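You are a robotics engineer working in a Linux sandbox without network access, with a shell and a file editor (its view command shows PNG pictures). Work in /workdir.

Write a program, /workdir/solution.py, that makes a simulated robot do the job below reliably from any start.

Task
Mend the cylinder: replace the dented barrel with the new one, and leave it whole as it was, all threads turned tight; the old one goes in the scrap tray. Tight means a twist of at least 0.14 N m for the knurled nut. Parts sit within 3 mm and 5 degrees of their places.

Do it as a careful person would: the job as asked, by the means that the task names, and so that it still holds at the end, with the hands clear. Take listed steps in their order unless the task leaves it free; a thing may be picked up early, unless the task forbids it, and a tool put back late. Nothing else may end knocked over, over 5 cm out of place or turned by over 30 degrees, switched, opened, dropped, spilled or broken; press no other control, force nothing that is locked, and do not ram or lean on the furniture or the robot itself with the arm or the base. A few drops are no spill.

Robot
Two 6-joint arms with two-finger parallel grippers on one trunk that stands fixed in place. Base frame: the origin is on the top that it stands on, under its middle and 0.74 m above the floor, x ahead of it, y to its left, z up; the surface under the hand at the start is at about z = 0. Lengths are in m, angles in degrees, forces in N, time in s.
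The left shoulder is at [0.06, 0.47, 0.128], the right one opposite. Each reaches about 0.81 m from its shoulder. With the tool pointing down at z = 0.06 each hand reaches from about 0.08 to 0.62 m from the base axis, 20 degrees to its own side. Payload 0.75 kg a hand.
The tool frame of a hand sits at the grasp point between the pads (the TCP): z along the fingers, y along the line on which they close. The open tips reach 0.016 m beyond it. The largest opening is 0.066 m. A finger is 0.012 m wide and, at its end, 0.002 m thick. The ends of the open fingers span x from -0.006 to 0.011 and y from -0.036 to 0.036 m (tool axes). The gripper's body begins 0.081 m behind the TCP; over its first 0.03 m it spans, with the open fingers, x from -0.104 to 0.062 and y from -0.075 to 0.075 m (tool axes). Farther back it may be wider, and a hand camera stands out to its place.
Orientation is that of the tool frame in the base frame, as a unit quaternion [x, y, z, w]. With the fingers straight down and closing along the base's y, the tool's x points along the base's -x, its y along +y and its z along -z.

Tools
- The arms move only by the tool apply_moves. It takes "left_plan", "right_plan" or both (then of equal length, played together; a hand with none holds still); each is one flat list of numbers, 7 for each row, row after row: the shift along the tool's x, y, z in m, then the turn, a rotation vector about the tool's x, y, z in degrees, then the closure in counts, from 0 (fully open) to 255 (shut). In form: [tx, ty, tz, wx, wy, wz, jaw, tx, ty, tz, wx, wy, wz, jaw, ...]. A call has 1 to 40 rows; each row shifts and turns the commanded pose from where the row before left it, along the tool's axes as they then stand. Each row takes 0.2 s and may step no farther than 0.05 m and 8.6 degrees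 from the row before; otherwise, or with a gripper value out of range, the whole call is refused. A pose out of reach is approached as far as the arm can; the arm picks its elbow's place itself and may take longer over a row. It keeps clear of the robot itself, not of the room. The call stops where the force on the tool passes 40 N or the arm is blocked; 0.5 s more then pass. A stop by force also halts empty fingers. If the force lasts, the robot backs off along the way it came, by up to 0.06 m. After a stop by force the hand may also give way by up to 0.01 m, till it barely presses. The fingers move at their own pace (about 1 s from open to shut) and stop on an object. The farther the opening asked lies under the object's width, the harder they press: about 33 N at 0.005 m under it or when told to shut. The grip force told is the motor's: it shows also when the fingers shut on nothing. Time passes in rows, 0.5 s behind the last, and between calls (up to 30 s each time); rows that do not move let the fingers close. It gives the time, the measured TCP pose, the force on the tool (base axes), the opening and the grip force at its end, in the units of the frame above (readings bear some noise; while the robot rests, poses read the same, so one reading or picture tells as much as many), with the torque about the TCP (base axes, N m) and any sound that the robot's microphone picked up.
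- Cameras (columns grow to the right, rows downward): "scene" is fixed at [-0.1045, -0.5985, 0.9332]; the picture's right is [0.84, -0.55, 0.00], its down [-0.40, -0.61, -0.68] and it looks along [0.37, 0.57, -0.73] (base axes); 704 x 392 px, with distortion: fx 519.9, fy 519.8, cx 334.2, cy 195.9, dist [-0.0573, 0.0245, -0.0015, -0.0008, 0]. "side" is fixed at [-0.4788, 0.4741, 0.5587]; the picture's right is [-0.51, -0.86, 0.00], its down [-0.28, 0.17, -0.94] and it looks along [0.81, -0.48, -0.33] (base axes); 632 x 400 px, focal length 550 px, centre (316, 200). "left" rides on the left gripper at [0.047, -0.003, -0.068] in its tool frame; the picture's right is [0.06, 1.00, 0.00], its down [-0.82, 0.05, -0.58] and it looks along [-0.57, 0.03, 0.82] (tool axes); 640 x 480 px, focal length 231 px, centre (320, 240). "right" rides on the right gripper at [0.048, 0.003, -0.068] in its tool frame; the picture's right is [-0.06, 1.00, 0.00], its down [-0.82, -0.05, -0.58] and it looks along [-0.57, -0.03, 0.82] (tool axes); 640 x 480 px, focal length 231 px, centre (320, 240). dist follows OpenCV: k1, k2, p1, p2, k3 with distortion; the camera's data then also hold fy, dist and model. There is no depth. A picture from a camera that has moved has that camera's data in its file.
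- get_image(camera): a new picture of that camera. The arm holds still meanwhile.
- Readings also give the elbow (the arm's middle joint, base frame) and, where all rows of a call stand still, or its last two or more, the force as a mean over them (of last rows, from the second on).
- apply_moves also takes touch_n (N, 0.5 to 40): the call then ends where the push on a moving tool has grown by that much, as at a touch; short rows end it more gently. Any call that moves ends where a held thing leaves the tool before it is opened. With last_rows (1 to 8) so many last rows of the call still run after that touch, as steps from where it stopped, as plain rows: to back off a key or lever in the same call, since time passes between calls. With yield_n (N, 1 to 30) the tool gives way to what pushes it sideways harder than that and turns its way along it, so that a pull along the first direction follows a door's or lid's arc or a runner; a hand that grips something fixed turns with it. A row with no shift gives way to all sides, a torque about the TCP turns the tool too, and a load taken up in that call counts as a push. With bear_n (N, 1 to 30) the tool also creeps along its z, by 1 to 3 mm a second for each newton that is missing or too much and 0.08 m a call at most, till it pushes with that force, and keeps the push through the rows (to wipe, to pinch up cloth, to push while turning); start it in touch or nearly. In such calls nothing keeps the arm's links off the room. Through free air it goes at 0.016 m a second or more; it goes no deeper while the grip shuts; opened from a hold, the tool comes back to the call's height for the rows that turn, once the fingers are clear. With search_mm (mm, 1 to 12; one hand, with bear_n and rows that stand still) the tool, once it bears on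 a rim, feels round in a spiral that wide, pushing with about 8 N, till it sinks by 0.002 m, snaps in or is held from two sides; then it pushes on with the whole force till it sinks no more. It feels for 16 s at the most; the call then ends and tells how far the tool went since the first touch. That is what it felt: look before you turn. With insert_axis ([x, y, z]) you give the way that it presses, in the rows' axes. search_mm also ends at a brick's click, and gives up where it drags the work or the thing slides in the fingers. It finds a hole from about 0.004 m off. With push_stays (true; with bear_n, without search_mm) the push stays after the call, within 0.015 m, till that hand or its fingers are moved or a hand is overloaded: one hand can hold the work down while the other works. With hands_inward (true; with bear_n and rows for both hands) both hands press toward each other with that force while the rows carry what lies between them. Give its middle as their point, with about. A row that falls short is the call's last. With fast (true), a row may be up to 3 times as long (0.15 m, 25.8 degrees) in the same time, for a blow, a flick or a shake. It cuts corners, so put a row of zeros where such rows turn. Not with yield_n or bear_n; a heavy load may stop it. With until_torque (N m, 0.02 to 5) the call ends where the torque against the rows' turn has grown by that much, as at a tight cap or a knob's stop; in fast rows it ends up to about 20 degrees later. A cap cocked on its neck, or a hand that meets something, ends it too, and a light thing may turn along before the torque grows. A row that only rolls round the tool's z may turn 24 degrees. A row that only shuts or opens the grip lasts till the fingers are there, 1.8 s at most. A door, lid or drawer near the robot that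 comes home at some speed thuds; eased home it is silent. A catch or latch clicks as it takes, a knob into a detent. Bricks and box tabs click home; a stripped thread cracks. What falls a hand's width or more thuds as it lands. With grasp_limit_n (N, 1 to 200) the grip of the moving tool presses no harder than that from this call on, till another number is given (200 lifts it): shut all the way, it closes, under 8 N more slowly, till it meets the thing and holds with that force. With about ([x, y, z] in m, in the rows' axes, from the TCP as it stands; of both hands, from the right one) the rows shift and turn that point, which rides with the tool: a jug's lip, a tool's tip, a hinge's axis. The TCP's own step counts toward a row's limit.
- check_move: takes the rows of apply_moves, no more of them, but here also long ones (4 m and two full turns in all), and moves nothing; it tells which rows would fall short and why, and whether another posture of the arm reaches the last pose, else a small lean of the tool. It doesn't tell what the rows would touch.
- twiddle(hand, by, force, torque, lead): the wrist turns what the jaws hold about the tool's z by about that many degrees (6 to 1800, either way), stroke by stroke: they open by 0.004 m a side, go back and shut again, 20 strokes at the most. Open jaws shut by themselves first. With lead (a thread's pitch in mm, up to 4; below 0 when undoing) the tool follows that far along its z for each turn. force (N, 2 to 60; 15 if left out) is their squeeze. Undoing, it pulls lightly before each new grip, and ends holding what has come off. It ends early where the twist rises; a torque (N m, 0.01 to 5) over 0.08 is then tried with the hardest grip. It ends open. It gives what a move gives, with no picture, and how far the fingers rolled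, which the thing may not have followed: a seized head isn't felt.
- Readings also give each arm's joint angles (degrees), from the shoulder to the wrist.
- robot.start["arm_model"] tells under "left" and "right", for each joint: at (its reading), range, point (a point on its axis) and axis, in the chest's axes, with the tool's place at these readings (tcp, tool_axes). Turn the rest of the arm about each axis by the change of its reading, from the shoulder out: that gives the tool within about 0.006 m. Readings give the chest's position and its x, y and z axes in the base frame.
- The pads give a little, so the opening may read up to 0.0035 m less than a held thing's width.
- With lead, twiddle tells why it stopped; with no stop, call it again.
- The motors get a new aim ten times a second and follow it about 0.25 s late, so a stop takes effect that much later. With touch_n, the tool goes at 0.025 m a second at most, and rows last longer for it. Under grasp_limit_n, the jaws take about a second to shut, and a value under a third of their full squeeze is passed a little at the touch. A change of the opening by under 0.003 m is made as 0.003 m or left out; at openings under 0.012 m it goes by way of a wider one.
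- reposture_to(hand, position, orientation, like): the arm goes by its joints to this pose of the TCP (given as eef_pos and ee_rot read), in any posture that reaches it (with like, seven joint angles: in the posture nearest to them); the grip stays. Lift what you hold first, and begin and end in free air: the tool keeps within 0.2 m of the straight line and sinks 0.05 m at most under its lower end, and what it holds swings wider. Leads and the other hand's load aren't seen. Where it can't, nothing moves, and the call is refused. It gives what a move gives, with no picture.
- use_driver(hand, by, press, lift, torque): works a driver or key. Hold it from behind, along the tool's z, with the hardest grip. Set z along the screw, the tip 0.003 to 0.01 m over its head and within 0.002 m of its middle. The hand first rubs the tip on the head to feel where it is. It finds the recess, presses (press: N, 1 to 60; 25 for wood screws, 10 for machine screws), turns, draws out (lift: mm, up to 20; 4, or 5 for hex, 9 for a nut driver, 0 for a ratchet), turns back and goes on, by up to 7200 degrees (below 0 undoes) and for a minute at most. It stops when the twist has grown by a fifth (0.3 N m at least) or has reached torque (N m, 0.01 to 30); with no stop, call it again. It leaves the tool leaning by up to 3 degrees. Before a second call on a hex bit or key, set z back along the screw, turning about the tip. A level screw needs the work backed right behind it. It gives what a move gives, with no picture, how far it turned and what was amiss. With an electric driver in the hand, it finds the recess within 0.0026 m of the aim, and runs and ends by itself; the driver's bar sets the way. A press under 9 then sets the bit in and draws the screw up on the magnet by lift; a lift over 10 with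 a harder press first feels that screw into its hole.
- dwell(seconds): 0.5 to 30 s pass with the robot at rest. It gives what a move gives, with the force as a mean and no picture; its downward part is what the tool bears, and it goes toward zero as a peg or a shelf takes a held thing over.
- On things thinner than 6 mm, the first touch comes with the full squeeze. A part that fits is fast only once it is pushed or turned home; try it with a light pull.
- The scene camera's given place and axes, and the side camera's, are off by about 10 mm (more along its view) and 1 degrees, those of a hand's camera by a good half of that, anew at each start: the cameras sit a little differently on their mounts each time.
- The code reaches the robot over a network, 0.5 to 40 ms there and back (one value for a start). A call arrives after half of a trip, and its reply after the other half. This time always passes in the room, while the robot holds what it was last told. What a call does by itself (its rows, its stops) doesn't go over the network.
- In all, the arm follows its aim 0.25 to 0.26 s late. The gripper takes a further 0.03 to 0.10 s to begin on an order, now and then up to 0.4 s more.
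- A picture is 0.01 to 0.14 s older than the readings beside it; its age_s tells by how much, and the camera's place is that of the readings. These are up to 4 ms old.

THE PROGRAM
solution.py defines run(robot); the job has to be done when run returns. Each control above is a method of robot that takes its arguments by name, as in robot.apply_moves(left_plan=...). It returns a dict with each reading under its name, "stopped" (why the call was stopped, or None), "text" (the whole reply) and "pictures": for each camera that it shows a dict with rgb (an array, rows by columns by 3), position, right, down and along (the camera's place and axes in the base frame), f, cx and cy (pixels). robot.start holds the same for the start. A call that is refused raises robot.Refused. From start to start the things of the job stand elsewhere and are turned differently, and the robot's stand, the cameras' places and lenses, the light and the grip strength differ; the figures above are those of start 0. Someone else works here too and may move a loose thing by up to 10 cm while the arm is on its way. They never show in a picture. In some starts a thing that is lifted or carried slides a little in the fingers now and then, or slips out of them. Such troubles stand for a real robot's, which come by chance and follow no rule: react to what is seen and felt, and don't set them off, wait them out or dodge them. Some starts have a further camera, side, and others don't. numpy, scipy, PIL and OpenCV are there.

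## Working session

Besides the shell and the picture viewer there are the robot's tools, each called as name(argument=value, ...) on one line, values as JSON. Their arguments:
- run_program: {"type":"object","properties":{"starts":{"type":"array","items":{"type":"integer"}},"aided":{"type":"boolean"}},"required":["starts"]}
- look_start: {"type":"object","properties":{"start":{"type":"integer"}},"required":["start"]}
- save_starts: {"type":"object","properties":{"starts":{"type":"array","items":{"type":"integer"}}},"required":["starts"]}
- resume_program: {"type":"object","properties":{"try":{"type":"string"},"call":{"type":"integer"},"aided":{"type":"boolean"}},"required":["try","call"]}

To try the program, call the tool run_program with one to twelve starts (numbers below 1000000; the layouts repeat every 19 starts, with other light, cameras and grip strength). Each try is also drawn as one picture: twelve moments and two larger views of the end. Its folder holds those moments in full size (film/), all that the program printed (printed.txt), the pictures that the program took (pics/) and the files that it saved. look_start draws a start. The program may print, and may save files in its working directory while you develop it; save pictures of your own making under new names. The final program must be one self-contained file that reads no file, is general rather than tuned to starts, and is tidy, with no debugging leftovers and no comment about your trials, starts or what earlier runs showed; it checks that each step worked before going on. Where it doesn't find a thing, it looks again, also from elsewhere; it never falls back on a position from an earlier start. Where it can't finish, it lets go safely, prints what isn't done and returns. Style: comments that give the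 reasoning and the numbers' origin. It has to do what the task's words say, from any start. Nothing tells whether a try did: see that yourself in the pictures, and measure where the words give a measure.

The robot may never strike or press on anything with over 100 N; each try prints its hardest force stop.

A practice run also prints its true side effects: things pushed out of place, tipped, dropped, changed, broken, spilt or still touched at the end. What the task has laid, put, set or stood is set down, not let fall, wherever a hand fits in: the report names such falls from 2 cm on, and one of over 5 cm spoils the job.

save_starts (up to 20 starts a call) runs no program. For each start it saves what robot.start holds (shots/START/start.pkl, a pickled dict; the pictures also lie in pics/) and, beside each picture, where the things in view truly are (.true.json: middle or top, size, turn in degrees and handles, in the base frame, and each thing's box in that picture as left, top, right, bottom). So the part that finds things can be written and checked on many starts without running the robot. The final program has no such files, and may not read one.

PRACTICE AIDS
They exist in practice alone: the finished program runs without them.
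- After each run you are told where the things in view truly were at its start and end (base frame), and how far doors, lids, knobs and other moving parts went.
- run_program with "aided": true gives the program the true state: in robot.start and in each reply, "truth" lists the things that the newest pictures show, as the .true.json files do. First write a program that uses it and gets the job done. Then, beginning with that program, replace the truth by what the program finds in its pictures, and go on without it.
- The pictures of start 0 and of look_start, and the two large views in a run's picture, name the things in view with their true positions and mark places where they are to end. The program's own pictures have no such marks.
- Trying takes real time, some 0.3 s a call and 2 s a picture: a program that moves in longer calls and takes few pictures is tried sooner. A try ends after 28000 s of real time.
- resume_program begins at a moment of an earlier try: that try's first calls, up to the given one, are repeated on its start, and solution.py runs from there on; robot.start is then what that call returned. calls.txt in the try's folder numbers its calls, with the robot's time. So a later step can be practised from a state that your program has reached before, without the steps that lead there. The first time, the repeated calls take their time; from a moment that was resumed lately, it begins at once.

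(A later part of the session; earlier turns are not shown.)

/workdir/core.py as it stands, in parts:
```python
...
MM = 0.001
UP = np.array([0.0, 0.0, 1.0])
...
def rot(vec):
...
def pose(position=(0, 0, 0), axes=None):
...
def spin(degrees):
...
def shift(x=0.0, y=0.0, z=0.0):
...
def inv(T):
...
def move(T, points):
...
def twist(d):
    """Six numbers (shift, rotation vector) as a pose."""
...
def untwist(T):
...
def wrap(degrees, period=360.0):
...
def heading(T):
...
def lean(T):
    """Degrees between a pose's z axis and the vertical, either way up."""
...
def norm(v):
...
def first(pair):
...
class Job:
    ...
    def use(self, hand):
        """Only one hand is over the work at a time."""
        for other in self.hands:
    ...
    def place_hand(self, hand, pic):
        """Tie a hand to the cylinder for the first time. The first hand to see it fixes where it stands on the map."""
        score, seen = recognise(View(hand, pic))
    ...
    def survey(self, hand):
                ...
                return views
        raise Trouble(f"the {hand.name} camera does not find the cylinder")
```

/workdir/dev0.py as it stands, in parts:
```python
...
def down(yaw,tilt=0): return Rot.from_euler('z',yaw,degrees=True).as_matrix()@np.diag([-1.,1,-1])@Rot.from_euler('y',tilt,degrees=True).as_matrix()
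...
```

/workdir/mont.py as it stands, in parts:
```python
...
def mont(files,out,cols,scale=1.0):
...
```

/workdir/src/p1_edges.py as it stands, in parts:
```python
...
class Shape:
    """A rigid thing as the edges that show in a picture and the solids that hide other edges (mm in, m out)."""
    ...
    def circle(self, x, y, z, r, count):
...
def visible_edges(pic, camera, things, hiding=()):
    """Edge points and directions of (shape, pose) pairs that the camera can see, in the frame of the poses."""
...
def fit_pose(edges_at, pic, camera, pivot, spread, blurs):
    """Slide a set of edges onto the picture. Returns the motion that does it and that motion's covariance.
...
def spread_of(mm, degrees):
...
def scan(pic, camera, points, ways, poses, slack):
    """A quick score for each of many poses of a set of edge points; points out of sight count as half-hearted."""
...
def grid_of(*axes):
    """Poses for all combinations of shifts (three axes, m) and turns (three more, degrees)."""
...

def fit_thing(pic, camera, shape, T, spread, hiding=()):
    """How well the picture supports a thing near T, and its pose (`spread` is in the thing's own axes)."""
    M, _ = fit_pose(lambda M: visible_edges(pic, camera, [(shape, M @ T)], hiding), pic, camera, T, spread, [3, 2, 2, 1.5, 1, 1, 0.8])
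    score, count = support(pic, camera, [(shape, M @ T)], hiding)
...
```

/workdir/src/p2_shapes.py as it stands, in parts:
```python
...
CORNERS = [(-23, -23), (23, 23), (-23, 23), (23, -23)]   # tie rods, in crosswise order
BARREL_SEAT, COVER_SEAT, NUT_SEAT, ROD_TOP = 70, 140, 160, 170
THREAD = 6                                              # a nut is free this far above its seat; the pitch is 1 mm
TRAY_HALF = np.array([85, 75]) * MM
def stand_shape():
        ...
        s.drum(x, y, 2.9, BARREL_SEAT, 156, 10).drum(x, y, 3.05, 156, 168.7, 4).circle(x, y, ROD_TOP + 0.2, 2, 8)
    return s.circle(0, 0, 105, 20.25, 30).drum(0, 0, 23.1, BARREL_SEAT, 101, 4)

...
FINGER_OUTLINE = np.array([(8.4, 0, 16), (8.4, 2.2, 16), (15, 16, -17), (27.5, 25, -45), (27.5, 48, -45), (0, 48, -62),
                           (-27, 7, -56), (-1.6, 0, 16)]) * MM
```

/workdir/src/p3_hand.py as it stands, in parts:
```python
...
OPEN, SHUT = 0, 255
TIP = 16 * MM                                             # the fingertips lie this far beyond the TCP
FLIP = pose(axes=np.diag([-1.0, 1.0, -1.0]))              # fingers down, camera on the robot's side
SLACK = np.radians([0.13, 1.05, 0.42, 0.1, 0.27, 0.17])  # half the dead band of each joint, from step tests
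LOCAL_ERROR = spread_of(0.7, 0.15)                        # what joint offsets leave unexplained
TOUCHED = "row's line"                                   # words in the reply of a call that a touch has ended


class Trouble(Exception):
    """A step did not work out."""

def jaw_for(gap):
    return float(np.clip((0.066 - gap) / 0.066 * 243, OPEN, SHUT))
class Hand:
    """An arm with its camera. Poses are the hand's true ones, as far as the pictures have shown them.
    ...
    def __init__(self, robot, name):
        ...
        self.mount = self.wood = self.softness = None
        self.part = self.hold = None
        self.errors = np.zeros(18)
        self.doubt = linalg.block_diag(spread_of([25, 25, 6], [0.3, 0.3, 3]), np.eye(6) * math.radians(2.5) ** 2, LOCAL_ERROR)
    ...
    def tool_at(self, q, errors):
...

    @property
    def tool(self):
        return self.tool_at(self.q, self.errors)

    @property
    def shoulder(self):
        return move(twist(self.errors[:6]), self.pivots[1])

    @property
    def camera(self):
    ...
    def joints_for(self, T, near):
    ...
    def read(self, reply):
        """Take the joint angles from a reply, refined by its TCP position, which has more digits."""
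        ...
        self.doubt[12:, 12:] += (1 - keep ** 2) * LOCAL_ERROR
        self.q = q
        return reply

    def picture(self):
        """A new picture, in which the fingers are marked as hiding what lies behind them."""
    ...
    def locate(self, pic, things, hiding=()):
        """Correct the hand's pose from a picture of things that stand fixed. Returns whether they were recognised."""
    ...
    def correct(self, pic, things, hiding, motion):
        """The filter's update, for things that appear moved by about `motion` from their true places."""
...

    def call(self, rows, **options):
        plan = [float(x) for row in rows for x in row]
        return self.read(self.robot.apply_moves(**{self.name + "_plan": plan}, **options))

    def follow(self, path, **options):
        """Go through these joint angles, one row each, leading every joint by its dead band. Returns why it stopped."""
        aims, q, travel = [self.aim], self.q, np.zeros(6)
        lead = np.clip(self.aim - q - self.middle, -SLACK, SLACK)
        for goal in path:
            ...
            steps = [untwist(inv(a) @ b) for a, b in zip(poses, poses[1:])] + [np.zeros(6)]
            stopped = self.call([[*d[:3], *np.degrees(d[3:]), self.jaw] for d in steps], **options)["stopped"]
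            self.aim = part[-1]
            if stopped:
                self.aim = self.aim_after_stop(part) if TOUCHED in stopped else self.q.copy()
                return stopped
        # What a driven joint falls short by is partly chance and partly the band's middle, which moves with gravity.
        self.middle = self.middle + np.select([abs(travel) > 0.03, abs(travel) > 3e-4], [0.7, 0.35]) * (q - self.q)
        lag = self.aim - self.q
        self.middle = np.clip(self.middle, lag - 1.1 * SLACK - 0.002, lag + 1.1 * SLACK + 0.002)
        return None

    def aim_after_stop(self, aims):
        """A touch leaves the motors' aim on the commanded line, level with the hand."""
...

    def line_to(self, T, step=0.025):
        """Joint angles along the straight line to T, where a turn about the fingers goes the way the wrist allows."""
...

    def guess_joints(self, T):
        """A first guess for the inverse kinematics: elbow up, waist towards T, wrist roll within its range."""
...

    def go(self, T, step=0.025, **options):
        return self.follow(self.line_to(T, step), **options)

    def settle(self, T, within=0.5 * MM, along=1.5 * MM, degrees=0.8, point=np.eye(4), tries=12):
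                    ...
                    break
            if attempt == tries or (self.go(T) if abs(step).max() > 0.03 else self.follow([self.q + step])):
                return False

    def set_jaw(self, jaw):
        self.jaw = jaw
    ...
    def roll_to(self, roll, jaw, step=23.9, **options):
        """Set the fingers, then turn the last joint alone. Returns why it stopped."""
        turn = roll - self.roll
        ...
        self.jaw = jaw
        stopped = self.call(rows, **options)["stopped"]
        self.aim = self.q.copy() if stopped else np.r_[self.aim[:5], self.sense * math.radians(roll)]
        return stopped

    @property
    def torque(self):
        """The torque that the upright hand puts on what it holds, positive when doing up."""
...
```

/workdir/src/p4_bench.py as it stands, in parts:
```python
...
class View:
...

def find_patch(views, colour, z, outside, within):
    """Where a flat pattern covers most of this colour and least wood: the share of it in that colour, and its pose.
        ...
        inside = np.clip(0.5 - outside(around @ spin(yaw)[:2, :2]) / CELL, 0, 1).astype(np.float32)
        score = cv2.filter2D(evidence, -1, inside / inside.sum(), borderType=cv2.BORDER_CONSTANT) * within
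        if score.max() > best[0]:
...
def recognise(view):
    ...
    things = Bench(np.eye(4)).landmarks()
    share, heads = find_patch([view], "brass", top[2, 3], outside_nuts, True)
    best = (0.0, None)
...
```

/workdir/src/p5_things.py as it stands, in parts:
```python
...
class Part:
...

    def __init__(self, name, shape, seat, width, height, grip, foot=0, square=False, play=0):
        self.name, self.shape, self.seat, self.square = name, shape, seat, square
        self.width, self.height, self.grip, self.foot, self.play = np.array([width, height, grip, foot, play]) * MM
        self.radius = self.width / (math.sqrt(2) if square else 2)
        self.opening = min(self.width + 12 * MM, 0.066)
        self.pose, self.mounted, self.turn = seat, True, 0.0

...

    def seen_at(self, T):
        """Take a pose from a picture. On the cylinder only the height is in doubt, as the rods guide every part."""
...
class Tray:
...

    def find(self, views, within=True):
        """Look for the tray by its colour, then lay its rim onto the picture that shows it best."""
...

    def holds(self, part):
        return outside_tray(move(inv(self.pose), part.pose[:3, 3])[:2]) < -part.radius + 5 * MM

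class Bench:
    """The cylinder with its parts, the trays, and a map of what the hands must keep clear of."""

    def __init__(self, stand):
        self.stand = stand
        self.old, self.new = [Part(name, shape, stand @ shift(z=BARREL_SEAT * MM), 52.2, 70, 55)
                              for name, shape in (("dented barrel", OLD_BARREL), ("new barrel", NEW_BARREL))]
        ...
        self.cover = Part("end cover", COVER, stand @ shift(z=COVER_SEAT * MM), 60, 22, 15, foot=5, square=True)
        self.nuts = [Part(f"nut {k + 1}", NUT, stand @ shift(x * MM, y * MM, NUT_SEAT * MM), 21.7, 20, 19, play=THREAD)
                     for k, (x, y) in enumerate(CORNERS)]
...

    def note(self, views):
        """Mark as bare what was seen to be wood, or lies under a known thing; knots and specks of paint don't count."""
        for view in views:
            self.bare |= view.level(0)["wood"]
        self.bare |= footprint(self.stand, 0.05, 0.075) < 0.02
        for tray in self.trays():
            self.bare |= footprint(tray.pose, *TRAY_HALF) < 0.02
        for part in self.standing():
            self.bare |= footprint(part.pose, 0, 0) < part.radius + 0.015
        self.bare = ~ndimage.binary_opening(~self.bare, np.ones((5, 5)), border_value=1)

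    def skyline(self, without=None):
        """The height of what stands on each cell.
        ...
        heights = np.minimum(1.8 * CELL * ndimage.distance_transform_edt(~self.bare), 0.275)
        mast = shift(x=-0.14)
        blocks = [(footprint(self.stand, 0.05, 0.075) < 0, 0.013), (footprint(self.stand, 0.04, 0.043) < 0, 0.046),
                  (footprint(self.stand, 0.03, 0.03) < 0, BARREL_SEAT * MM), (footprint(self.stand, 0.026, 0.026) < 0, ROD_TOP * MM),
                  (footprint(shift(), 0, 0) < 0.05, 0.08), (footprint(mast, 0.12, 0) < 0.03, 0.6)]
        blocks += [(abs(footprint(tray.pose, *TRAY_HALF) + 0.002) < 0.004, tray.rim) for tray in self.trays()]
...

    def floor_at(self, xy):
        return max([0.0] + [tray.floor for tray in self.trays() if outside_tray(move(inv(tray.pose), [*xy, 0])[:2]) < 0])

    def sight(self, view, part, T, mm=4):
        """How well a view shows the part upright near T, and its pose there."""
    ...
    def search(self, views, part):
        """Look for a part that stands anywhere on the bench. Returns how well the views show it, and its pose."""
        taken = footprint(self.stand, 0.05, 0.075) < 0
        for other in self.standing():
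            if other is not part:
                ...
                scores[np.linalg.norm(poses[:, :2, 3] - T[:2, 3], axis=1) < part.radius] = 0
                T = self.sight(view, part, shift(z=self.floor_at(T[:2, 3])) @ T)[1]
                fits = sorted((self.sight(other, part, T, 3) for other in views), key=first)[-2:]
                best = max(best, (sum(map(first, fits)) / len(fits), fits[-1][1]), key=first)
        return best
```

View /workdir/v/a.png

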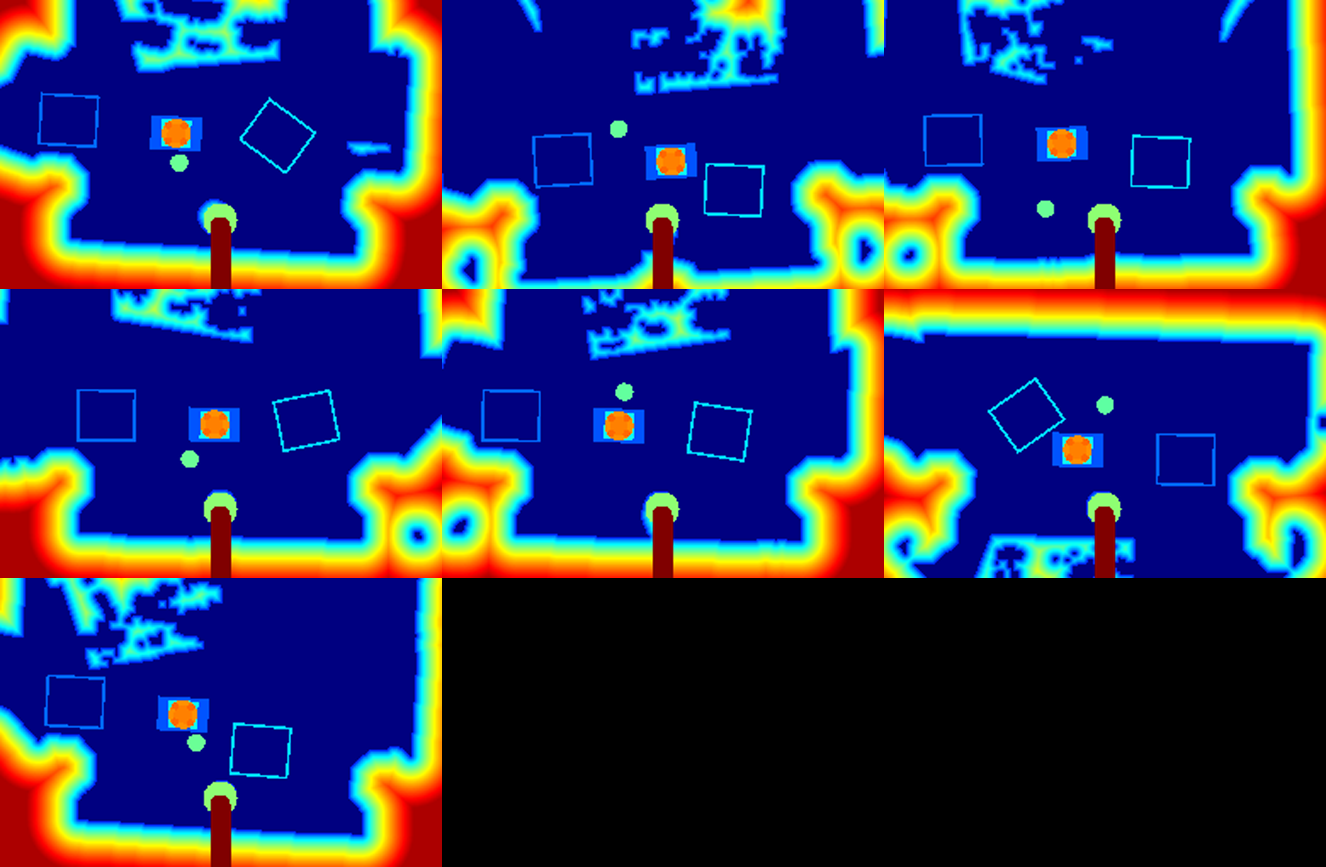

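```bash
cd /workdir; python3 - <<'E'
s=open('src/p5_things.py').read()
a=s.index('    def note(self');b=s.index('    def skyline(self')
s=s[:a]+'''    def note(self, views):
        """Mark as bare the one big patch of wood; knots and specks of paint in it don't count, nor brown print beside it."""
        wood = self.bare | (footprint(self.stand, 0.05, 0.075) < 0.02)
        for view in views:
            wood |= ndimage.binary_opening(ndimage.binary_closing(view.level(0)["wood"]), np.ones((5, 5)))
        for tray in self.trays():
            wood |= footprint(tray.pose, *TRAY_HALF) < 0.02
        patches = ndimage.label(wood)[0]
        self.bare = ~ndimage.binary_opening(patches != patches[cell_of(self.stand[:3, 3])], np.ones((7, 7)), border_value=1)

'''+s[b:]
s=s.replace('''        mast = shift(x=-0.14)
''','''        mast = self.origin @ shift(x=-0.14)   # the mast leans back from the robot's middle
''').replace("(footprint(shift(), 0, 0) < 0.05, 0.08)","(footprint(self.origin, 0, 0) < 0.05, 0.08)")
s=s.replace("        self.stand = stand\n","        self.stand, self.origin = stand, np.eye(4)\n")
s=s.replace("        taken = footprint(self.stand, 0.05, 0.075) < 0\n","        taken = (footprint(self.stand, 0.05, 0.075) < 0) | (grow(self.bare, 0.03) == 0)\n")
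s=s.replace('''def __init__(self, name, shape, seat, width, height, grip, foot=0, square=False, play=0):''','''def __init__(self, name, shape, seat, width, height, grip, opening=66, foot=0, square=False, play=0):''')
s=s.replace('''        self.width, self.height, self.grip, self.foot, self.play = np.array([width, height, grip, foot, play]) * MM
''','''        self.width, self.height, self.grip, self.opening, self.foot, self.play = np.array([width, height, grip, opening, foot, play]) * MM
''').replace("        self.opening = min(self.width + 12 * MM, 0.066)\n","")
s=s.replace("21.7, 20, 19, play=THREAD)","21.7, 20, 19, opening=31, play=THREAD)")
s=s.replace('''    def seen_at(self, T):''','''    def way_out(self, T, mounted):
        """How far the part has to rise from T to be over the rods, or over any loose thing."""
        return (ROD_TOP * MM if mounted else TALL) + 15 * MM + self.foot - T[2, 3]

    def seen_at(self, T):''')
a=s.index('    def find(self, views, within');b=s.index('    def holds(self')
s=s[:a]+'''    def find(self, views):
        """Look for the tray by its colour, then lay its rim onto the picture that shows it best."""
        share, T = find_patch(views, self.colour, self.rim / 2, outside_tray)
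        if share > 0.5:
            score, fitted = max((self.fit(view, T) for view in views), key=first)
            self.pose = fitted if score > 0.6 else T

    def fit(self, view, T):
        score, T = fit_thing(view.pic, view.camera, self.shape, T, spread_of([6, 6, 0.5], [0.1, 0.1, 4]), view.hiding)
        return score, shift(*T[:2, 3]) @ spin(heading(T))

    def confirm(self, view):
        """Whether the tray is still in its place: none of what shows of its floor may be wood."""
        level, inside = view.level(self.floor), footprint(self.pose, *TRAY_HALF) < -0.01
        paint, wood = level[self.colour][inside].sum(), level["wood"][inside].sum()
        score, T = self.fit(view, self.pose)
        if wood > 0.1 * paint:
            return False
        if score > 0.6:
            self.pose = T
        return True

    def covers(self, T, margin=0.0):
        return outside_tray(move(inv(self.pose), T[:3, 3])[:2]) < -margin

'''+s[s.index('\nclass Bench'):]
a=s.index('    def floor_at(self');b=s.index('    def sight(self')
s=s[:a]+'''    def on_floor(self, part, T):
        """The part's pose when it stands on the bench or in a tray at T."""
        z = max([0.0] + [tray.floor for tray in self.trays() if tray.covers(T)])
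        return shift(*T[:2, 3], z + part.foot) @ spin(heading(T))

'''+s[b:]
s=s.replace("T = self.sight(view, part, shift(z=self.floor_at(T[:2, 3])) @ T)[1]","T = self.sight(view, part, self.on_floor(part, T))[1]")
s=s.replace("best = max(best, (sum(map(first, fits)) / len(fits), fits[-1][1]), key=first)","best = max(best, (sum(map(first, fits)) / len(fits), self.on_floor(part, fits[-1][1])), key=first)")
open('src/p5_things.py','w').write(s)

s=open('src/p4_bench.py').read()
s=s.replace("def find_patch(views, colour, z, outside, within):","def find_patch(views, colour, z, outside):").replace("borderType=cv2.BORDER_CONSTANT) * within","borderType=cv2.BORDER_CONSTANT)").replace("outside_nuts, True)","outside_nuts)")
open('src/p4_bench.py','w').write(s)

s=open('src/p3_hand.py').read()
s=s.replace('''    @property
    def shoulder(self):
        return move(twist(self.errors[:6]), self.pivots[1])
''','''    @property
    def base(self):
        """The robot's base frame on the map."""
        return shift(*self.errors[:2]) @ spin(math.degrees(self.errors[5]))

    @property
    def shoulder(self):
        return move(self.base, self.pivots[1])
''')
s=s.replace('''        plan = [float(x) for row in rows for x in row]
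        return self.read(self.robot.apply_moves(**{self.name + "_plan": plan}, **options))
''','''        """Play rows. Returns why they were stopped, if they were."""
        try:
            reply = self.robot.apply_moves(**{self.name + "_plan": [float(x) for row in rows for x in row]}, **options)
        except self.robot.Refused as refusal:
            raise Trouble(f"a move was refused: {refusal}") from refusal
        self.read(reply)
        return reply["stopped"]
''').replace("        self.q = q\n        return reply\n","        self.q = q\n")
s=s.replace('''leading every joint by its dead band. Returns why it stopped."""''','''leading every joint by its dead band. Returns whether it touched."""''')
s=s.replace('''**options)["stopped"]
            self.aim = part[-1]
            if stopped:
                self.aim = self.aim_after_stop(part) if TOUCHED in stopped else self.q.copy()
                return stopped
''','''**options)
            if stopped and TOUCHED in stopped:
                self.aim = self.aim_after_touch(part)
                return True
            self.aim = self.q.copy() if stopped else part[-1]
            if stopped:
                raise Trouble(stopped)
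''').replace("def aim_after_stop","def aim_after_touch").replace('''lag + 1.1 * SLACK + 0.002)
        return None''','''lag + 1.1 * SLACK + 0.002)
        return False''')
a=s.index('    def line_to(self');b=s.index('    def guess_joints')
s=s[:a]+'''    def line_to(self, T, step):
        """Poses along the straight line from here to T, where a turn about the fingers goes the way the wrist allows."""
        last, miss = self.joints_for(T, self.guess_joints(T))
        if miss > 3 * MM:
            raise Trouble(f"the {self.name} hand cannot reach {np.round(T[:3, 3], 3)}")
        here, turn = self.tool[:3, 3], abs(last - self.q)
        count = 1 + math.ceil(max(norm(T[:3, 3] - here) / step, (turn[0] + turn[5]) / math.radians(7), turn[3:5].sum() / math.radians(5), 1e-6))
        tools = np.array([self.tool_at(q, self.errors) for q in np.linspace(self.q, last, count)])
        tools[:, :3, 3] = np.linspace(here, T[:3, 3], count)
        return tools

'''+s[b:]
s=s.replace('''    def go(self, T, step=0.025, **options):
        return self.follow(self.line_to(T, step), **options)
''','''    def go_through(self, tools, **options):
        path = [self.q]
        for T in tools:
            path.append(self.joints_for(T, path[-1])[0])
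        return self.follow(path[1:], **options)

    def go(self, T, step=0.025, **options):
        return self.go_through(self.line_to(T, step)[1:], **options)
''')
s=s.replace('''            if attempt == tries or (self.go(T) if abs(step).max() > 0.03 else self.follow([self.q + step])):
                return False
''','''            if attempt < tries and abs(step).max() > 0.03:
                self.go(T)
            elif attempt < tries:
                self.follow([self.q + step])
        return False
''')
s=s.replace('''        stopped = self.call(rows, **options)["stopped"]
        self.aim = self.q.copy() if stopped else np.r_[self.aim[:5], self.sense * math.radians(roll)]
        return stopped
''','''        stopped = self.call(rows, **options)
        self.aim = self.q.copy() if stopped else np.r_[self.aim[:5], self.sense * math.radians(roll)]
        if stopped and TWISTED not in stopped:
            raise Trouble(stopped)
        return bool(stopped)
''').replace("then turn the last joint alone. Returns why it stopped.","then turn the last joint alone. Returns whether a rise in torque ended that.")
s=s.replace('''TOUCHED = "row's line"                                   # words in the reply of a call that a touch has ended
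''','''TOUCHED, TWISTED = "row's line", "torque grew"           # words in the reply of a call ended by touch_n, by until_torque
''')
open('src/p3_hand.py','w').write(s)
E
cat > src/p6_plan.py <<'E'
# ---------------------------------------------------------------- choosing grasps, spots and routes

TURNS = np.arange(0, 360, 15)
SPINS = np.array([spin(turn) for turn in TURNS])
TILTS = (0, 15, -15, 25, -25, 35, -35)   # about the line on which the fingers close: to reach farther, or past the cylinder
MARGINS = {5: math.inf, 10: 4.0, 20: 1.0, 30: 0.3}   # what it costs to come nearer than so many mm to anything

# The gripper's body as the data sheet gives it, and the camera's housing as measured in pictures.
BODY = np.array([(x, y, -81) for x in np.linspace(-104, 62, 12) for y in np.linspace(-75, 75, 11)]
                + [(x, y, -50) for x in (47, 58, 70) for y in (-22, -7, 7, 22)]) * MM


def hand_points(gap):
    finger = np.r_[FINGER_OUTLINE, (FINGER_OUTLINE + np.roll(FINGER_OUTLINE, 1, 0)) / 2] + [0, gap / 2, 0]
    return np.r_[finger, finger * [1, -1, 1], BODY]


def headroom(skyline, tools, points):
    """How far each tool pose could sink before one of its points meets the skyline."""
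    world = points @ tools[:, :3, :3].transpose(0, 2, 1) + tools[:, None, :3, 3]
    return (world[..., 2] - skyline[cell_of(world)]).min(1)


def wrist_from_shoulder(hand, tools):
    return tools[:, :3, 3] - hand.hand_length * tools[:, :3, 2] - hand.shoulder


class Planner:
    """Plans for one part on the bench as it now stands. A grasp is the tool's pose in the part's frame."""

    def __init__(self, bench, part=None):
        self.bench, self.part = bench, part
        self.skyline = bench.skyline(without=part)
        grown = {mm: grow(self.skyline, mm * MM) for mm in MARGINS}
        self.padded = {mm: heights + (heights > 0.005) * min(mm, 15) * MM for mm, heights in grown.items()}

    def costs(self, hand, T, mounted, grasp):
        """How awkward each of TURNS is for holding the part at T and lifting it clear."""
        part = self.part
        tools = T @ SPINS @ grasp
        wrist = wrist_from_shoulder(hand, tools)
        slack = hand.arm_length - np.linalg.norm(wrist + part.way_out(T, mounted) * UP, axis=1)
        roll = abs(wrap(np.degrees(np.arctan2(tools[:, 1, 1], tools[:, 0, 1]) - np.arctan2(wrist[:, 1], wrist[:, 0])) - 90))
        cost = np.maximum(0.05 - slack, 0) / 0.015 + roll / 150
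        cost[(slack < 0.012) | (roll > 158) | (np.linalg.norm(wrist[:, :2], axis=1) < 0.16)] = math.inf
        if mounted or part.square:
            cost[TURNS % 90 != 0] = math.inf
        # Squared up to the cylinder, the fingers pass between the rods more closely than the map can tell.
        points, fit = BODY if mounted else hand_points(part.opening), np.isfinite(cost)
        for mm, price in MARGINS.items():
            cost[fit] += np.where(headroom(self.padded[mm], tools[fit], points) < 0, price, 0)
        return cost

    def placing(self, hand, grasp, turn, goals):
        """The cost and the pose of the best way to put the part at one of the goals; the cover keeps its turn."""
        best = (math.inf, None)
        for rank, goal in enumerate(goals):
            cost = self.costs(hand, goal, goal is self.part.seat, grasp) + 0.04 * rank
            k = int(turn // 15) if self.part.square else cost.argmin()
            best = min(best, (cost[k], goal @ SPINS[k]), key=first)
        return best

    def taking(self, hands, T, mounted, goals):
        """The cost, the hand, the turn and the grasp of the best way to take the part from T, and on to one of the goals."""
        part, best = self.part, (math.inf, None, None, None)
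        for rank, hand in enumerate(hands):
            for tilt in (0,) if mounted and part.play else TILTS:
                grasp = shift(z=part.grip) @ FLIP @ pose(axes=rot([0, math.radians(tilt), 0]))
                cost = self.costs(hand, T, mounted, grasp) + abs(tilt) / 12 + rank
                for k in np.argsort(cost)[:4 if part.square else 1]:
                    if cost[k] < best[0]:
                        onward = self.placing(hand, grasp, TURNS[k], goals)[0] if goals else 0
                        best = min(best, (cost[k] + onward, hand, TURNS[k], grasp), key=first)
        return best

    def spots(self, hands, near, count, spacing):
        """Places where the part can stand with room for the fingers, those nearest to `near` first."""
        bench, part = self.bench, self.part
        free = CELL * ndimage.distance_transform_edt(self.skyline < 0.005) > part.radius + 0.026
        free &= CELL * ndimage.distance_transform_edt(self.skyline < 0.1) > 0.085
        free &= np.any([abs(footprint(pose(hand.shoulder), 0, 0) - 0.36) < 0.17 for hand in hands], axis=0)
        free &= footprint(bench.scrap_tray.pose, *TRAY_HALF) > 0
        distance = footprint(near, 0, 0)
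        if part.play and bench.parts_tray.pose is not None:
            distance -= footprint(bench.parts_tray.pose, *TRAY_HALF) < 0
        spots = []
        while free.any() and len(spots) < count:
            T = shift(*CELLS.reshape(-1, 2)[np.where(free, distance, math.inf).argmin()]) @ spin(heading(part.seat))
            spots.append(bench.on_floor(part, T))
            free &= footprint(T, 0, 0) > spacing
        return spots

    def transfer(self, hands, goals):
        """The hand, turn and grasp for the next leg, and that leg's goals: a stop on the way, if no one grasp serves both ends."""
        part = self.part
        best = (*self.taking(hands, part.pose, part.mounted, goals), goals)
        if best[0] > 7:
            for stop in self.spots(hands, part.pose, 80, 0.03):
                leg = self.taking(hands, part.pose, part.mounted, [stop])
                if leg[0] + 2 < best[0]:
                    best = min(best, (leg[0] + 2 + self.taking(hands, stop, False, goals[:3])[0], *leg[1:], [stop]), key=first)
        if best[1] is None:
            raise Trouble(f"no hand can move the {part.name} from where it is")
        return best[1:]

    def route(self, hand, T):
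        """Tool poses from over the hand's place to over T, high enough to clear everything yet within reach."""
        points = hand_points(hand.gap)
        if hand.part:
            foot = Shape().circle(0, 0, -hand.part.foot / MM, hand.part.radius / MM, 16).points
            points = np.r_[points, move(hand.hold, foot)]
        # Any loose thing may have been moved into the way.
        skyline = np.maximum(self.padded[20], TALL + 10 * MM)
        straight = hand.line_to(T, 0.02)
        share = np.linspace(0, 1, len(straight))
        inward = hand.shoulder[:2] - straight[:, :2, 3].mean(0)
        for bow in (0, 0.04, 0.08, 0.12, 0.16):
            tools = straight.copy()
            tools[:, :2, 3] += np.outer(4 * bow * share * (1 - share), inward / norm(inward))
            z, wrist = tools[:, 2, 3], wrist_from_shoulder(hand, tools)
            lowest = ndimage.maximum_filter1d(z - headroom(skyline, tools, points), 3)
            highest = z - wrist[:, 2] + np.sqrt(np.maximum((hand.arm_length - 0.004) ** 2 - (wrist[:, :2] ** 2).sum(1), 0))
            if (lowest < np.minimum(highest, 0.36)).all():
                tools[:, 2, 3] = np.maximum(np.minimum(np.maximum(z, lowest.max()), highest - 0.03), lowest)
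                return tools
        raise Trouble(f"the {hand.name} hand has no clear way to {np.round(T[:3, 3], 3)}")
E
cat > src/p7_job.py <<'E'
# ---------------------------------------------------------------- the job

ASIDE, SCRAP, SEAT = "to one side", "into the scrap tray", "onto the cylinder"
# Where each hand looks over its half of the bench from: x, y to its own side, and its turn. HIGH clears the leaflet.
LOOKOUTS, PARKING, HIGH = [(0.21, 0.07, 0), (0.19, 0.15, 150), (0.11, 0.24, -20), (0.28, 0.3, -45), (0.3, 0.14, 0)], (0.3, 0.47, 0), 0.32
SWING = 168                           # a stroke goes this far either way, of the wrist's 175 degrees
STROKE = 2 * SWING / 360 * MM         # how far one stroke moves a nut
TIGHT = 0.20                          # N m: the 0.14 asked for, plus twice the noise of the torque reading


def upright(x, y, z, yaw):
    return shift(x, y, z) @ spin(yaw) @ FLIP


class Job:
    def __init__(self, robot):
        self.hands = [Hand(robot, name) for name in ("right", "left")]   # the hand last used comes first
        self.bench, self.placed, self.parked = None, set(), set()
        self.done = []

    # -- getting about

    def travel(self, hand, T):
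        """Up, across and down, each as a move of its own, so that the trailing arm cuts no corner."""
        tools = Planner(self.bench).route(hand, T)
        if tools[0][2, 3] > hand.tool[2, 3] + 4 * MM:
            hand.go(tools[0])
        hand.go_through(tools[1:])
        if abs(tools[-1][2, 3] - T[2, 3]) > 4 * MM:
            hand.go(T)

    def go_high(self, hand, x, y, yaw):
        T = hand.base @ upright(x, y * hand.side, HIGH, yaw * hand.side)
        if hand.tool[2, 3] > HIGH - 0.025 or self.bench is None:
            hand.go(T, 0.035)
        else:
            self.travel(hand, T)

    def park(self, hand):
        if hand not in self.parked:
            self.go_high(hand, *PARKING)
            self.parked.add(hand)

    def use(self, hand):
        """Only one hand is over the work at a time."""
        self.hands.sort(key=lambda other: other is not hand)
        self.park(self.hands[1])
        self.parked.discard(hand)

    # -- looking

    def look(self, hand):
        """A new view. It also brings up to date where the hand is, and how a held part sits in the fingers."""
        pic = hand.picture()
        if hand.part:
            self.check_hold(hand, pic)
        if hand in self.placed:
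            hand.locate(pic, self.bench.landmarks(), View(hand, pic).hiding)
        else:
            self.place_hand(hand, pic)
        return View(hand, pic)

    def place_hand(self, hand, pic):
        """Tie a hand to the cylinder for the first time. The first hand to see it fixes where it stands on the map."""
        score, seen = recognise(View(hand, pic))
        if score < 0.68:
            return
        if self.bench is None:
            self.bench = Bench(shift(*move(seen, [0, 0, NUT_SEAT * MM])[:2]) @ spin(heading(seen)))
        if abs(wrap(heading(seen) - heading(self.bench.stand))) > 90:
            seen = seen @ spin(180)
        hand.correct(pic, self.bench.landmarks(), [], seen @ inv(self.bench.stand))
        self.placed.add(hand)

    def check_hold(self, hand, pic):
        """A held part can slide along the pads and pitch between them, but hardly move in any other way."""
        part = hand.part
        if not hand.grips(part):
            raise Trouble(f"the {part.name} has slipped out of the fingers")
        spread = spread_of([2, 0.5, 2], [0.5, 2, 0.5])
        best = fit_thing(pic, hand.mount, part.shape, hand.hold, spread, pivot=np.eye(4))
        if best[0] < 0.85:
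            slides = np.arange(-12, 12.1, 1.2) * MM
            holds = grid_of(slides, [0], slides, [0], np.arange(-20, 21, 2), [0]) @ hand.hold
            points, ways = visible_edges(pic, inv(hand.hold) @ hand.mount, [(part.shape, np.eye(4))])
            for hold in holds[np.argsort(-scan(pic, hand.mount, points[::2], ways[::2], holds, 2))[:3]]:
                score, hold = fit_thing(pic, hand.mount, part.shape, hold, spread, pivot=np.eye(4))
                best = max(best, (score - 0.03, hold), key=first)
        hand.hold_score = best[0]
        if best[0] > 0.55:
            hand.hold = best[1]

    def survey(self, hands):
        """Views from all lookouts of these hands; the trays and the map are brought up to date."""
        views = []
        for hand in list(hands):
            self.use(hand)
            own = []
            for lookout in 2 * LOOKOUTS:
                if len(own) < len(LOOKOUTS):
                    self.go_high(hand, *lookout)
                    view = self.look(hand)
                    own += [view] * (hand in self.placed)
            if not own:
                raise Trouble(f"the {hand.name} camera does not find the cylinder")
            views += own
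        self.bench.origin = twist(np.mean([untwist(hand.base) for hand in self.placed], axis=0))
        self.bench.scrap_tray.find(views)
        self.bench.parts_tray.find(views)
        self.bench.note(views)
        return views

    def confirm(self, part, views):
        """Whether a part shows where it was last seen, or on its seat."""
        guesses = [] if part.pose is None else [part.pose]
        if self.bench.can_take(part):
            guesses += [part.seat @ shift(z=rise) for rise in np.arange(0, part.play + 1e-6, 3 * MM)]
        score, T = max([(0.0, None)] + [self.bench.sight(view, part, guess) for guess in guesses for view in views], key=first)
        part.score = score
        if score > 0.6:
            part.seen_at(T)
        return score > 0.6

    def hunt(self, part, views=()):
        """Find a part that is not where it was: with the hand at work, then also with the other."""
        views = list(views)
        for hand in list(self.hands):
            views += self.survey([hand])
            if self.confirm(part, views):
                return
            score, T = self.bench.search(views, part)
            if score > 0.7:
                part.seen_at(T)
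                return
        raise Trouble(f"the {part.name} is nowhere to be seen")

    # -- taking and putting

    def reach_for(self, hand, part, grasp):
        """Bring the open fingers round a part, looking at it on the way down."""
        self.use(hand)
        hand.ajar = jaw_for(part.opening)
        hand.set_jaw(hand.ajar)
        planned, over = part.pose, part.height - part.grip + TIP + 7 * MM
        height = max(part.way_out(part.pose, part.mounted), over)
        self.travel(hand, shift(z=height) @ planned @ grasp)
        while True:
            view = self.look(hand)
            if not self.confirm(part, [view]) or norm(part.pose[:3, 3] - planned[:3, 3]) > 15 * MM:
                raise Missing(part, view)
            if height < over + 10 * MM:
                break
            height = over
            hand.go(shift(z=height) @ part.pose @ grasp)
        hand.settle(shift(z=height) @ part.pose @ grasp, 1.2 * MM, 4 * MM, 1.5)
        if hand.go(part.pose @ grasp, 0.005, touch_n=6) and not self.at_height(hand, part.pose @ grasp):
            raise Trouble(f"the fingers touched something on their way to the {part.name}")
        hand.settle(part.pose @ grasp, 0.7 * MM)

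    @staticmethod
    def at_height(hand, T):
        return hand.tool[2, 3] < T[2, 3] + 2 * MM

    def take(self, hand, part, turn, grasp):
        self.reach_for(hand, part, spin(turn) @ grasp)
        if part.mounted and part.play:
            self.unscrew(hand, part)
        else:
            hand.set_jaw(SHUT)
        if not hand.grips(part):
            raise Trouble(f"the fingers did not close on the {part.name}")
        hand.part, hand.hold, self.bench.lifted, part.turn = part, inv(grasp), part, turn
        start = hand.tool
        goal = shift(z=part.way_out(part.pose, part.mounted)) @ start
        if not part.mounted:
            hand.go(goal, 0.012)
        elif hand.go(goal, 0.005, touch_n=12) and hand.tool[2, 3] < start[2, 3] + 4 * MM:
            hand.part = self.bench.lifted = None
            raise Trouble(f"the {part.name} does not come off")
        self.look(hand)

    def goals(self, part, where, hands):
        if where == SEAT:
            return [part.seat]
        if where == SCRAP:
            return [self.bench.on_floor(part, self.bench.scrap_tray.pose)]
        return Planner(self.bench, part).spots(hands, self.bench.stand, 40, 0.018)

    def put(self, hand, where, stop=None):
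        """Carry the held part to its place (or to a stop on the way there), lower it till it touches, and let go."""
        part, bench = hand.part, self.bench
        for _ in range(3):
            goals = stop or self.goals(part, where, [hand])
            goal = Planner(bench, part).placing(hand, inv(hand.hold), part.turn, goals)[1]
            if goal is None:
                break
            mounted = goals[0] is part.seat
            self.travel(hand, shift(z=part.way_out(goal, mounted)) @ goal @ inv(hand.hold))
            view = self.look(hand)
            if not all(tray.confirm(view) for tray in bench.trays() if tray.covers(goal)):
                self.survey([hand])
            elif self.fit_on(hand, goal) if mounted else self.set_down(hand, goal):
                return self.let_go(hand)
        raise Trouble(f"the {part.name} does not go {where}")

    def line_up(self, hand, T, within):
        """Bring the held part to T by eye."""
        hand.go(T @ inv(hand.hold), 0.01, touch_n=6)
        for _ in range(4):
            self.look(hand)
            before = hand.q
            if hand.settle(T @ inv(hand.hold), within, point=hand.hold) and norm(hand.q - before) < 0.004:
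                break

    def lower(self, hand, T):
        """Lower the held part till it touches. Returns whether that was at T; the joints' friction can feign a light touch."""
        for force in (3.5, 7):
            hand.go(shift(z=-6 * MM) @ T @ inv(hand.hold), 0.004, touch_n=force)
            if self.at_height(hand, T @ inv(hand.hold)):
                return True
        return False

    def fit_on(self, hand, goal):
        """Each part is lined up just over what guides it: the rods' tips and, for a barrel, then the piston."""
        part = hand.part
        self.line_up(hand, shift(z=(ROD_TOP + 4) * MM - goal[2, 3]) @ goal, (0.35 if part.play else 0.5) * MM)
        if goal[2, 3] < PISTON_TOP * MM:
            self.line_up(hand, shift(z=(PISTON_TOP + 4) * MM - goal[2, 3]) @ goal, 0.4 * MM)
        return self.lower(hand, shift(z=part.play) @ goal)

    def set_down(self, hand, goal):
        hand.go(shift(z=15 * MM) @ goal @ inv(hand.hold), 0.005, touch_n=6)
        self.look(hand)
        hand.settle(shift(z=15 * MM) @ goal @ inv(hand.hold), 1.5 * MM, 4 * MM, 1.0, hand.hold)
        return self.lower(hand, shift(z=1.5 * MM) @ goal)

    def let_go(self, hand):
        part = hand.part
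        part.seen_at(hand.tool @ hand.hold @ spin(-part.turn))
        hand.part = self.bench.lifted = None
        self.back_off(hand, part)

    def back_off(self, hand, part):
        """Open the fingers, rise till they are over the part, and see how it stands."""
        hand.set_jaw(hand.ajar)
        hand.go(shift(z=part.height - part.grip + TIP + 10 * MM) @ hand.tool, 0.008)
        view = self.look(hand)
        if not self.confirm(part, [view]):
            raise Missing(part, view)

    def arrived(self, part, where):
        if where == SCRAP:
            return self.bench.scrap_tray.covers(part.pose, part.radius - 5 * MM)
        return part.mounted == (where == SEAT)

    def bring(self, part, where):
        """Move a part, in two legs if need be."""
        for _ in range(3):
            if self.arrived(part, where):
                return
            goals = self.goals(part, where, self.hands[:1] if part.play else self.hands)
            hand, turn, grasp, leg = Planner(self.bench, part).transfer(self.hands, goals)
            self.take(hand, part, turn, grasp)
            self.put(hand, where, None if leg is goals else leg)
        raise Trouble(f"the {part.name} does not stay where it is put")

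    # -- the nuts

    def regrip(self, hand, nut, rise, roll):
        """Swing the opened fingers back round the nut, and centre them on it again."""
        hand.roll_to(roll, hand.ajar)
        hand.settle(upright(*move(nut.seat, (rise + nut.grip) * UP), heading(hand.tool @ FLIP)), 0.9 * MM, 2 * MM, 1.0)

    def unscrew(self, hand, nut):
        """Ends holding the nut, which then rests loose on its rod."""
        for rise in np.arange(nut.rise, nut.play + 0.45 * MM, STROKE):
            self.regrip(hand, nut, min(rise + STROKE / 2, nut.play), SWING)
            hand.roll_to(-SWING, SHUT)
            nut.pose = nut.seat @ shift(z=min(rise + STROKE, nut.play))

    def screw_down(self, hand, nut):
        """Quick strokes while the nut is well off its seat, then slow ones, which a rise in torque ends in time."""
        idle = []   # what the torque reads from the wrist's own friction
        for rise in nut.rise - STROKE * np.arange(10):
            self.regrip(hand, nut, max(rise - STROKE / 2, 0), -SWING)
            quick = rise > 1.8 * STROKE
            if not hand.roll_to(SWING, SHUT, 23.9 if quick else 9, until_torque=0.12 if quick else 0.08):
                idle.append(hand.torque)
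            elif self.tighten(hand, nut, float(np.clip(np.median(idle or [0.04]), 0, 0.08))):
                return
        raise Trouble(f"{nut.name} does not come tight")

    def tighten(self, hand, nut, friction):
        """Steps of 3 degrees add about 0.04 N m each, so the thread gets little more than it needs."""
        torques = []
        while len(torques) < 12 or (len(torques) < 30 and max(torques) > 0.1):
            if hand.roll > SWING:
                self.regrip(hand, nut, 0, 0)
            hand.roll_to(hand.roll + 3, SHUT)
            torques.append(hand.torque - friction)
            # A weak grip slips short of TIGHT; four readings well over what is asked are then as sure as two over TIGHT.
            if min(([0] + torques)[-2:]) > TIGHT or sum(torque > 0.165 for torque in torques) >= 4:
                nut.torques = torques
                return hand.grips(nut)
        return False

    def fasten(self, nut):
        self.bring(nut, SEAT)
        _, hand, turn, grasp = Planner(self.bench, nut).taking(self.hands, nut.pose, True, [])
        if hand is None:
            raise Trouble(f"no hand reaches {nut.name}")
        self.reach_for(hand, nut, spin(turn) @ grasp)
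        self.screw_down(hand, nut)
        nut.pose = nut.seat
        self.back_off(hand, nut)
        if not nut.seated:
            self.bring(nut, ASIDE)
            raise Trouble(f"{nut.name} jammed before it was down")

    # -- the whole

    def recover(self):
        """Set down what the hand still holds, or else draw the fingers up out of the work."""
        hand = self.hands[0]
        if hand.part and hand.grips(hand.part):
            try:
                return self.put(hand, ASIDE)
            except Trouble:
                if hand.part and hand.grips(hand.part):
                    raise
        lost, hand.part, self.bench.lifted = hand.part, None, None
        hand.set_jaw(hand.ajar)
        hand.go(shift(z=0.02) @ hand.tool, 0.008)
        if lost:
            lost.pose, lost.mounted = self.bench.on_floor(lost, hand.tool @ hand.hold @ spin(-lost.turn)), False

    def persist(self, part, step, *arguments):
        """Try a step till it works, finding the part anew after each mishap."""
        views = None
        for _ in range(6):
            try:
                if views is not None:
                    self.recover()
                    self.hunt(part, views)
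                return step(part, *arguments)
            except Trouble as trouble:
                print(f"{trouble}; looking again")
                views = getattr(trouble, "views", [])
        raise Trouble(f"gave up on the {part.name}")

    def get_bearings(self):
        for hand in self.hands:
            hand.picture()
        for _ in range(2):
            views = self.survey(self.hands)
            score, T = self.bench.search(views, self.bench.new)
            if score > 0.7 and self.bench.scrap_tray.pose is not None:
                self.bench.new.seen_at(T)
                return
        raise Trouble("the new barrel or the scrap tray is nowhere to be seen")

    def mend(self):
        self.get_bearings()
        bench = self.bench
        self.hands.sort(key=lambda hand: norm(hand.shoulder - bench.stand[:3, 3]))
        for part, where in [(part, ASIDE) for part in bench.nuts + [bench.cover]] + [(bench.old, SCRAP), (bench.new, SEAT), (bench.cover, SEAT)]:
            self.persist(part, self.bring, where)
        for nut in bench.nuts:
            self.persist(nut, self.fasten)
        for hand in self.hands:
            self.park(hand)
E
python3 - <<'E'
s=open('/workdir/src/p5_things.py').read()
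s=s.replace('''    def note(self''','''    def can_take(self, part):
        """Whether the part's seat is there and not taken by another part."""
        barrels = [barrel for barrel in (self.old, self.new) if barrel.mounted and barrel is not part]
        return self.cover.mounted if part.play else bool(barrels) == (part is self.cover)

    def note(self''')
open('/workdir/src/p5_things.py','w').write(s)
s=open('/workdir/src/p3_hand.py').read()
s=s.replace('''def jaw_for(gap):''','''class Missing(Trouble):
    """A part does not show where it should."""

    def __init__(self, part, view):
        super().__init__(f"the {part.name} is not where it was")
        self.views = [view]


def jaw_for(gap):''')
s=s.replace("        self.part = self.hold = None\n","        self.part, self.hold, self.ajar = None, None, OPEN   # what it holds, that part's pose in it, the jaw that frees it\n")
s=s.replace('''    def set_jaw(self''','''    def grips(self, part):
        """The pads give, so the opening reads up to 3.5 mm short."""
        return self.jaw == SHUT and -4 * MM < self.gap - part.width < 2.5 * MM

    def set_jaw(self''')
open('/workdir/src/p3_hand.py','w').write(s)
s=open('/workdir/src/p1_edges.py').read()
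s=s.replace('''def fit_thing(pic, camera, shape, T, spread, hiding=()):
    """How well the picture supports a thing near T, and its pose (`spread` is in the thing's own axes)."""
    M, _ = fit_pose(lambda M: visible_edges(pic, camera, [(shape, M @ T)], hiding), pic, camera, T, spread, [3, 2, 2, 1.5, 1, 1, 0.8])''','''def fit_thing(pic, camera, shape, T, spread, hiding=(), pivot=None):
    """How well the picture supports a thing near T, and its pose. `spread` is about `pivot`, or the thing's own origin."""
    M, _ = fit_pose(lambda M: visible_edges(pic, camera, [(shape, M @ T)], hiding), pic, camera, T if pivot is None else pivot,
                    spread, [3, 2, 2, 1.5, 1, 1, 0.8])''')
open('/workdir/src/p1_edges.py','w').write(s)
s=open('/workdir/src/p2_shapes.py').read()
s=s.replace("BARREL_SEAT, COVER_SEAT, NUT_SEAT, ROD_TOP = 70, 140, 160, 170","BARREL_SEAT, PISTON_TOP, COVER_SEAT, NUT_SEAT, ROD_TOP = 70, 105, 140, 160, 170").replace("s.circle(0, 0, 105, 20.25, 30)","s.circle(0, 0, PISTON_TOP, 20.25, 30)")
open('/workdir/src/p2_shapes.py','w').write(s)
E
python3 build.py; cat > t9.py <<'E'
from t8 import *
ims=[]
for k in SC:
    job,views=get(k);b=job.bench;hands=sorted(job.hands,key=lambda h:norm(h.shoulder-b.stand[:3,3]))
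    b.origin=twist(np.mean([untwist(h.base) for h in hands],0))
    b.scrap_tray.find(views);b.parts_tray.find(views);b.note(views);sc,T=b.search(views,b.new);b.new.seen_at(T)
    job.hands=hands;out=[];t0=time.time()
    def bring(part,where):
        for _ in range(3):
            if job.arrived(part,where):return
            goals=job.goals(part,where,job.hands[:1] if part.play else job.hands)
            P=Planner(b,part);h,turn,grasp,leg=P.transfer(job.hands,goals);job.hands.sort(key=lambda o:o is not h)
            c0=P.costs(h,part.pose,part.mounted,grasp)[turn//15]
            c,goal=P.placing(h,grasp,turn,leg)
            out.append('%s:%s t%d c%.1f/%.1f%s'%(part.name[:3],h.name[0],round(lean(grasp)),c0,c,'' if leg is goals else ' VIA %s'%goal[:2,3].round(2)))
            part.seen_at(goal)
    for part,where in [(p,ASIDE) for p in b.nuts+[b.cover]]+[(b.old,SCRAP)]:bring(part,where)
    S=b.skyline();ims.append(cv2.applyColorMap(np.clip(np.sqrt(S/.3)*255,0,255).astype(np.uint8),cv2.COLORMAP_JET)[::-1,::-1][20:190,20:280].copy())
    for part in [b.new,b.cover]+b.nuts[:1]:bring(part,SEAT)
    print(k,round(sc,2),' | '.join(out),round(time.time()-t0))
mont(ims,'v/a.png',3,1.7)
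E
python3 t9.py
```

```text
3 0.95 nut:l t0 c0.1/0.1 | nut:l t0 c0.2/0.2 | nut:l t0 c0.2/1.5 | nut:l t0 c0.2/1.7 | end:l t0 c0.2/0.7 | den:l t35 c0.2/1.8 | new:l t25 c2.0/0.1 | end:l t0 c0.0/0.4 | nut:l t0 c0.0/0.1 2
4 0.93 nut:r t0 c0.1/1.0 | nut:r t0 c0.4/0.8 | nut:r t0 c0.1/0.6 | nut:r t0 c0.1/0.9 | end:r t0 c0.1/1.6 | den:r t0 c0.8/0.0 | new:l t15 c0.1/0.4 | end:r t0 c0.3/0.5 | nut:r t0 c0.4/0.1 2
6 0.9 nut:l t0 c0.2/0.1 | nut:l t0 c0.2/0.2 | nut:l t0 c0.2/1.5 | nut:l t0 c0.2/1.8 | end:l t0 c0.4/0.7 | den:l t35 c0.3/0.1 | new:l t0 c0.0/1.5 | end:l t0 c0.3/0.4 | nut:l t0 c0.0/0.2 2
7 0.87 nut:l t0 c1.0/0.2 | nut:l t0 c0.2/0.3 | nut:l t0 c0.1/0.6 | nut:l t0 c1.9/1.2 | end:l t0 c0.2/1.2 | den:r t15 c1.0/0.1 | new:l t25 c0.3/0.2 | end:l t0 c0.8/0.2 | nut:l t0 c0.3/1.0 2
12 0.9 nut:l t0 c0.1/0.2 | nut:l t0 c0.2/0.2 | nut:l t0 c0.2/1.8 | nut:l t0 c0.2/1.6 | end:l t0 c0.2/0.6 | den:l t35 c0.2/1.5 | new:l t15 c1.4/0.2 | end:l t0 c0.4/0.4 | nut:l t0 c0.1/0.1 2
15 0.81 nut:l t0 c0.1/1.0 | nut:l t0 c0.1/1.0 | nut:l t0 c0.1/1.0 | nut:l t0 c0.1/1.0 | end:l t0 c0.1/1.1 | den:l t0 c0.4/0.0 | new:l t15 c0.1/0.1 | end:l t0 c0.3/0.5 | nut:l t0 c0.4/0.1 2
18 0.94 nut:l t0 c0.2/0.2 | nut:l t0 c0.2/0.3 | nut:l t0 c0.2/1.4 | nut:l t0 c0.2/1.6 | end:l t0 c0.2/0.3 | den:l t25 c0.2/0.0 | new:l t35 c1.0/0.3 | end:l t0 c0.1/0.4 | nut:l t0 c0.4/0.2 2
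```

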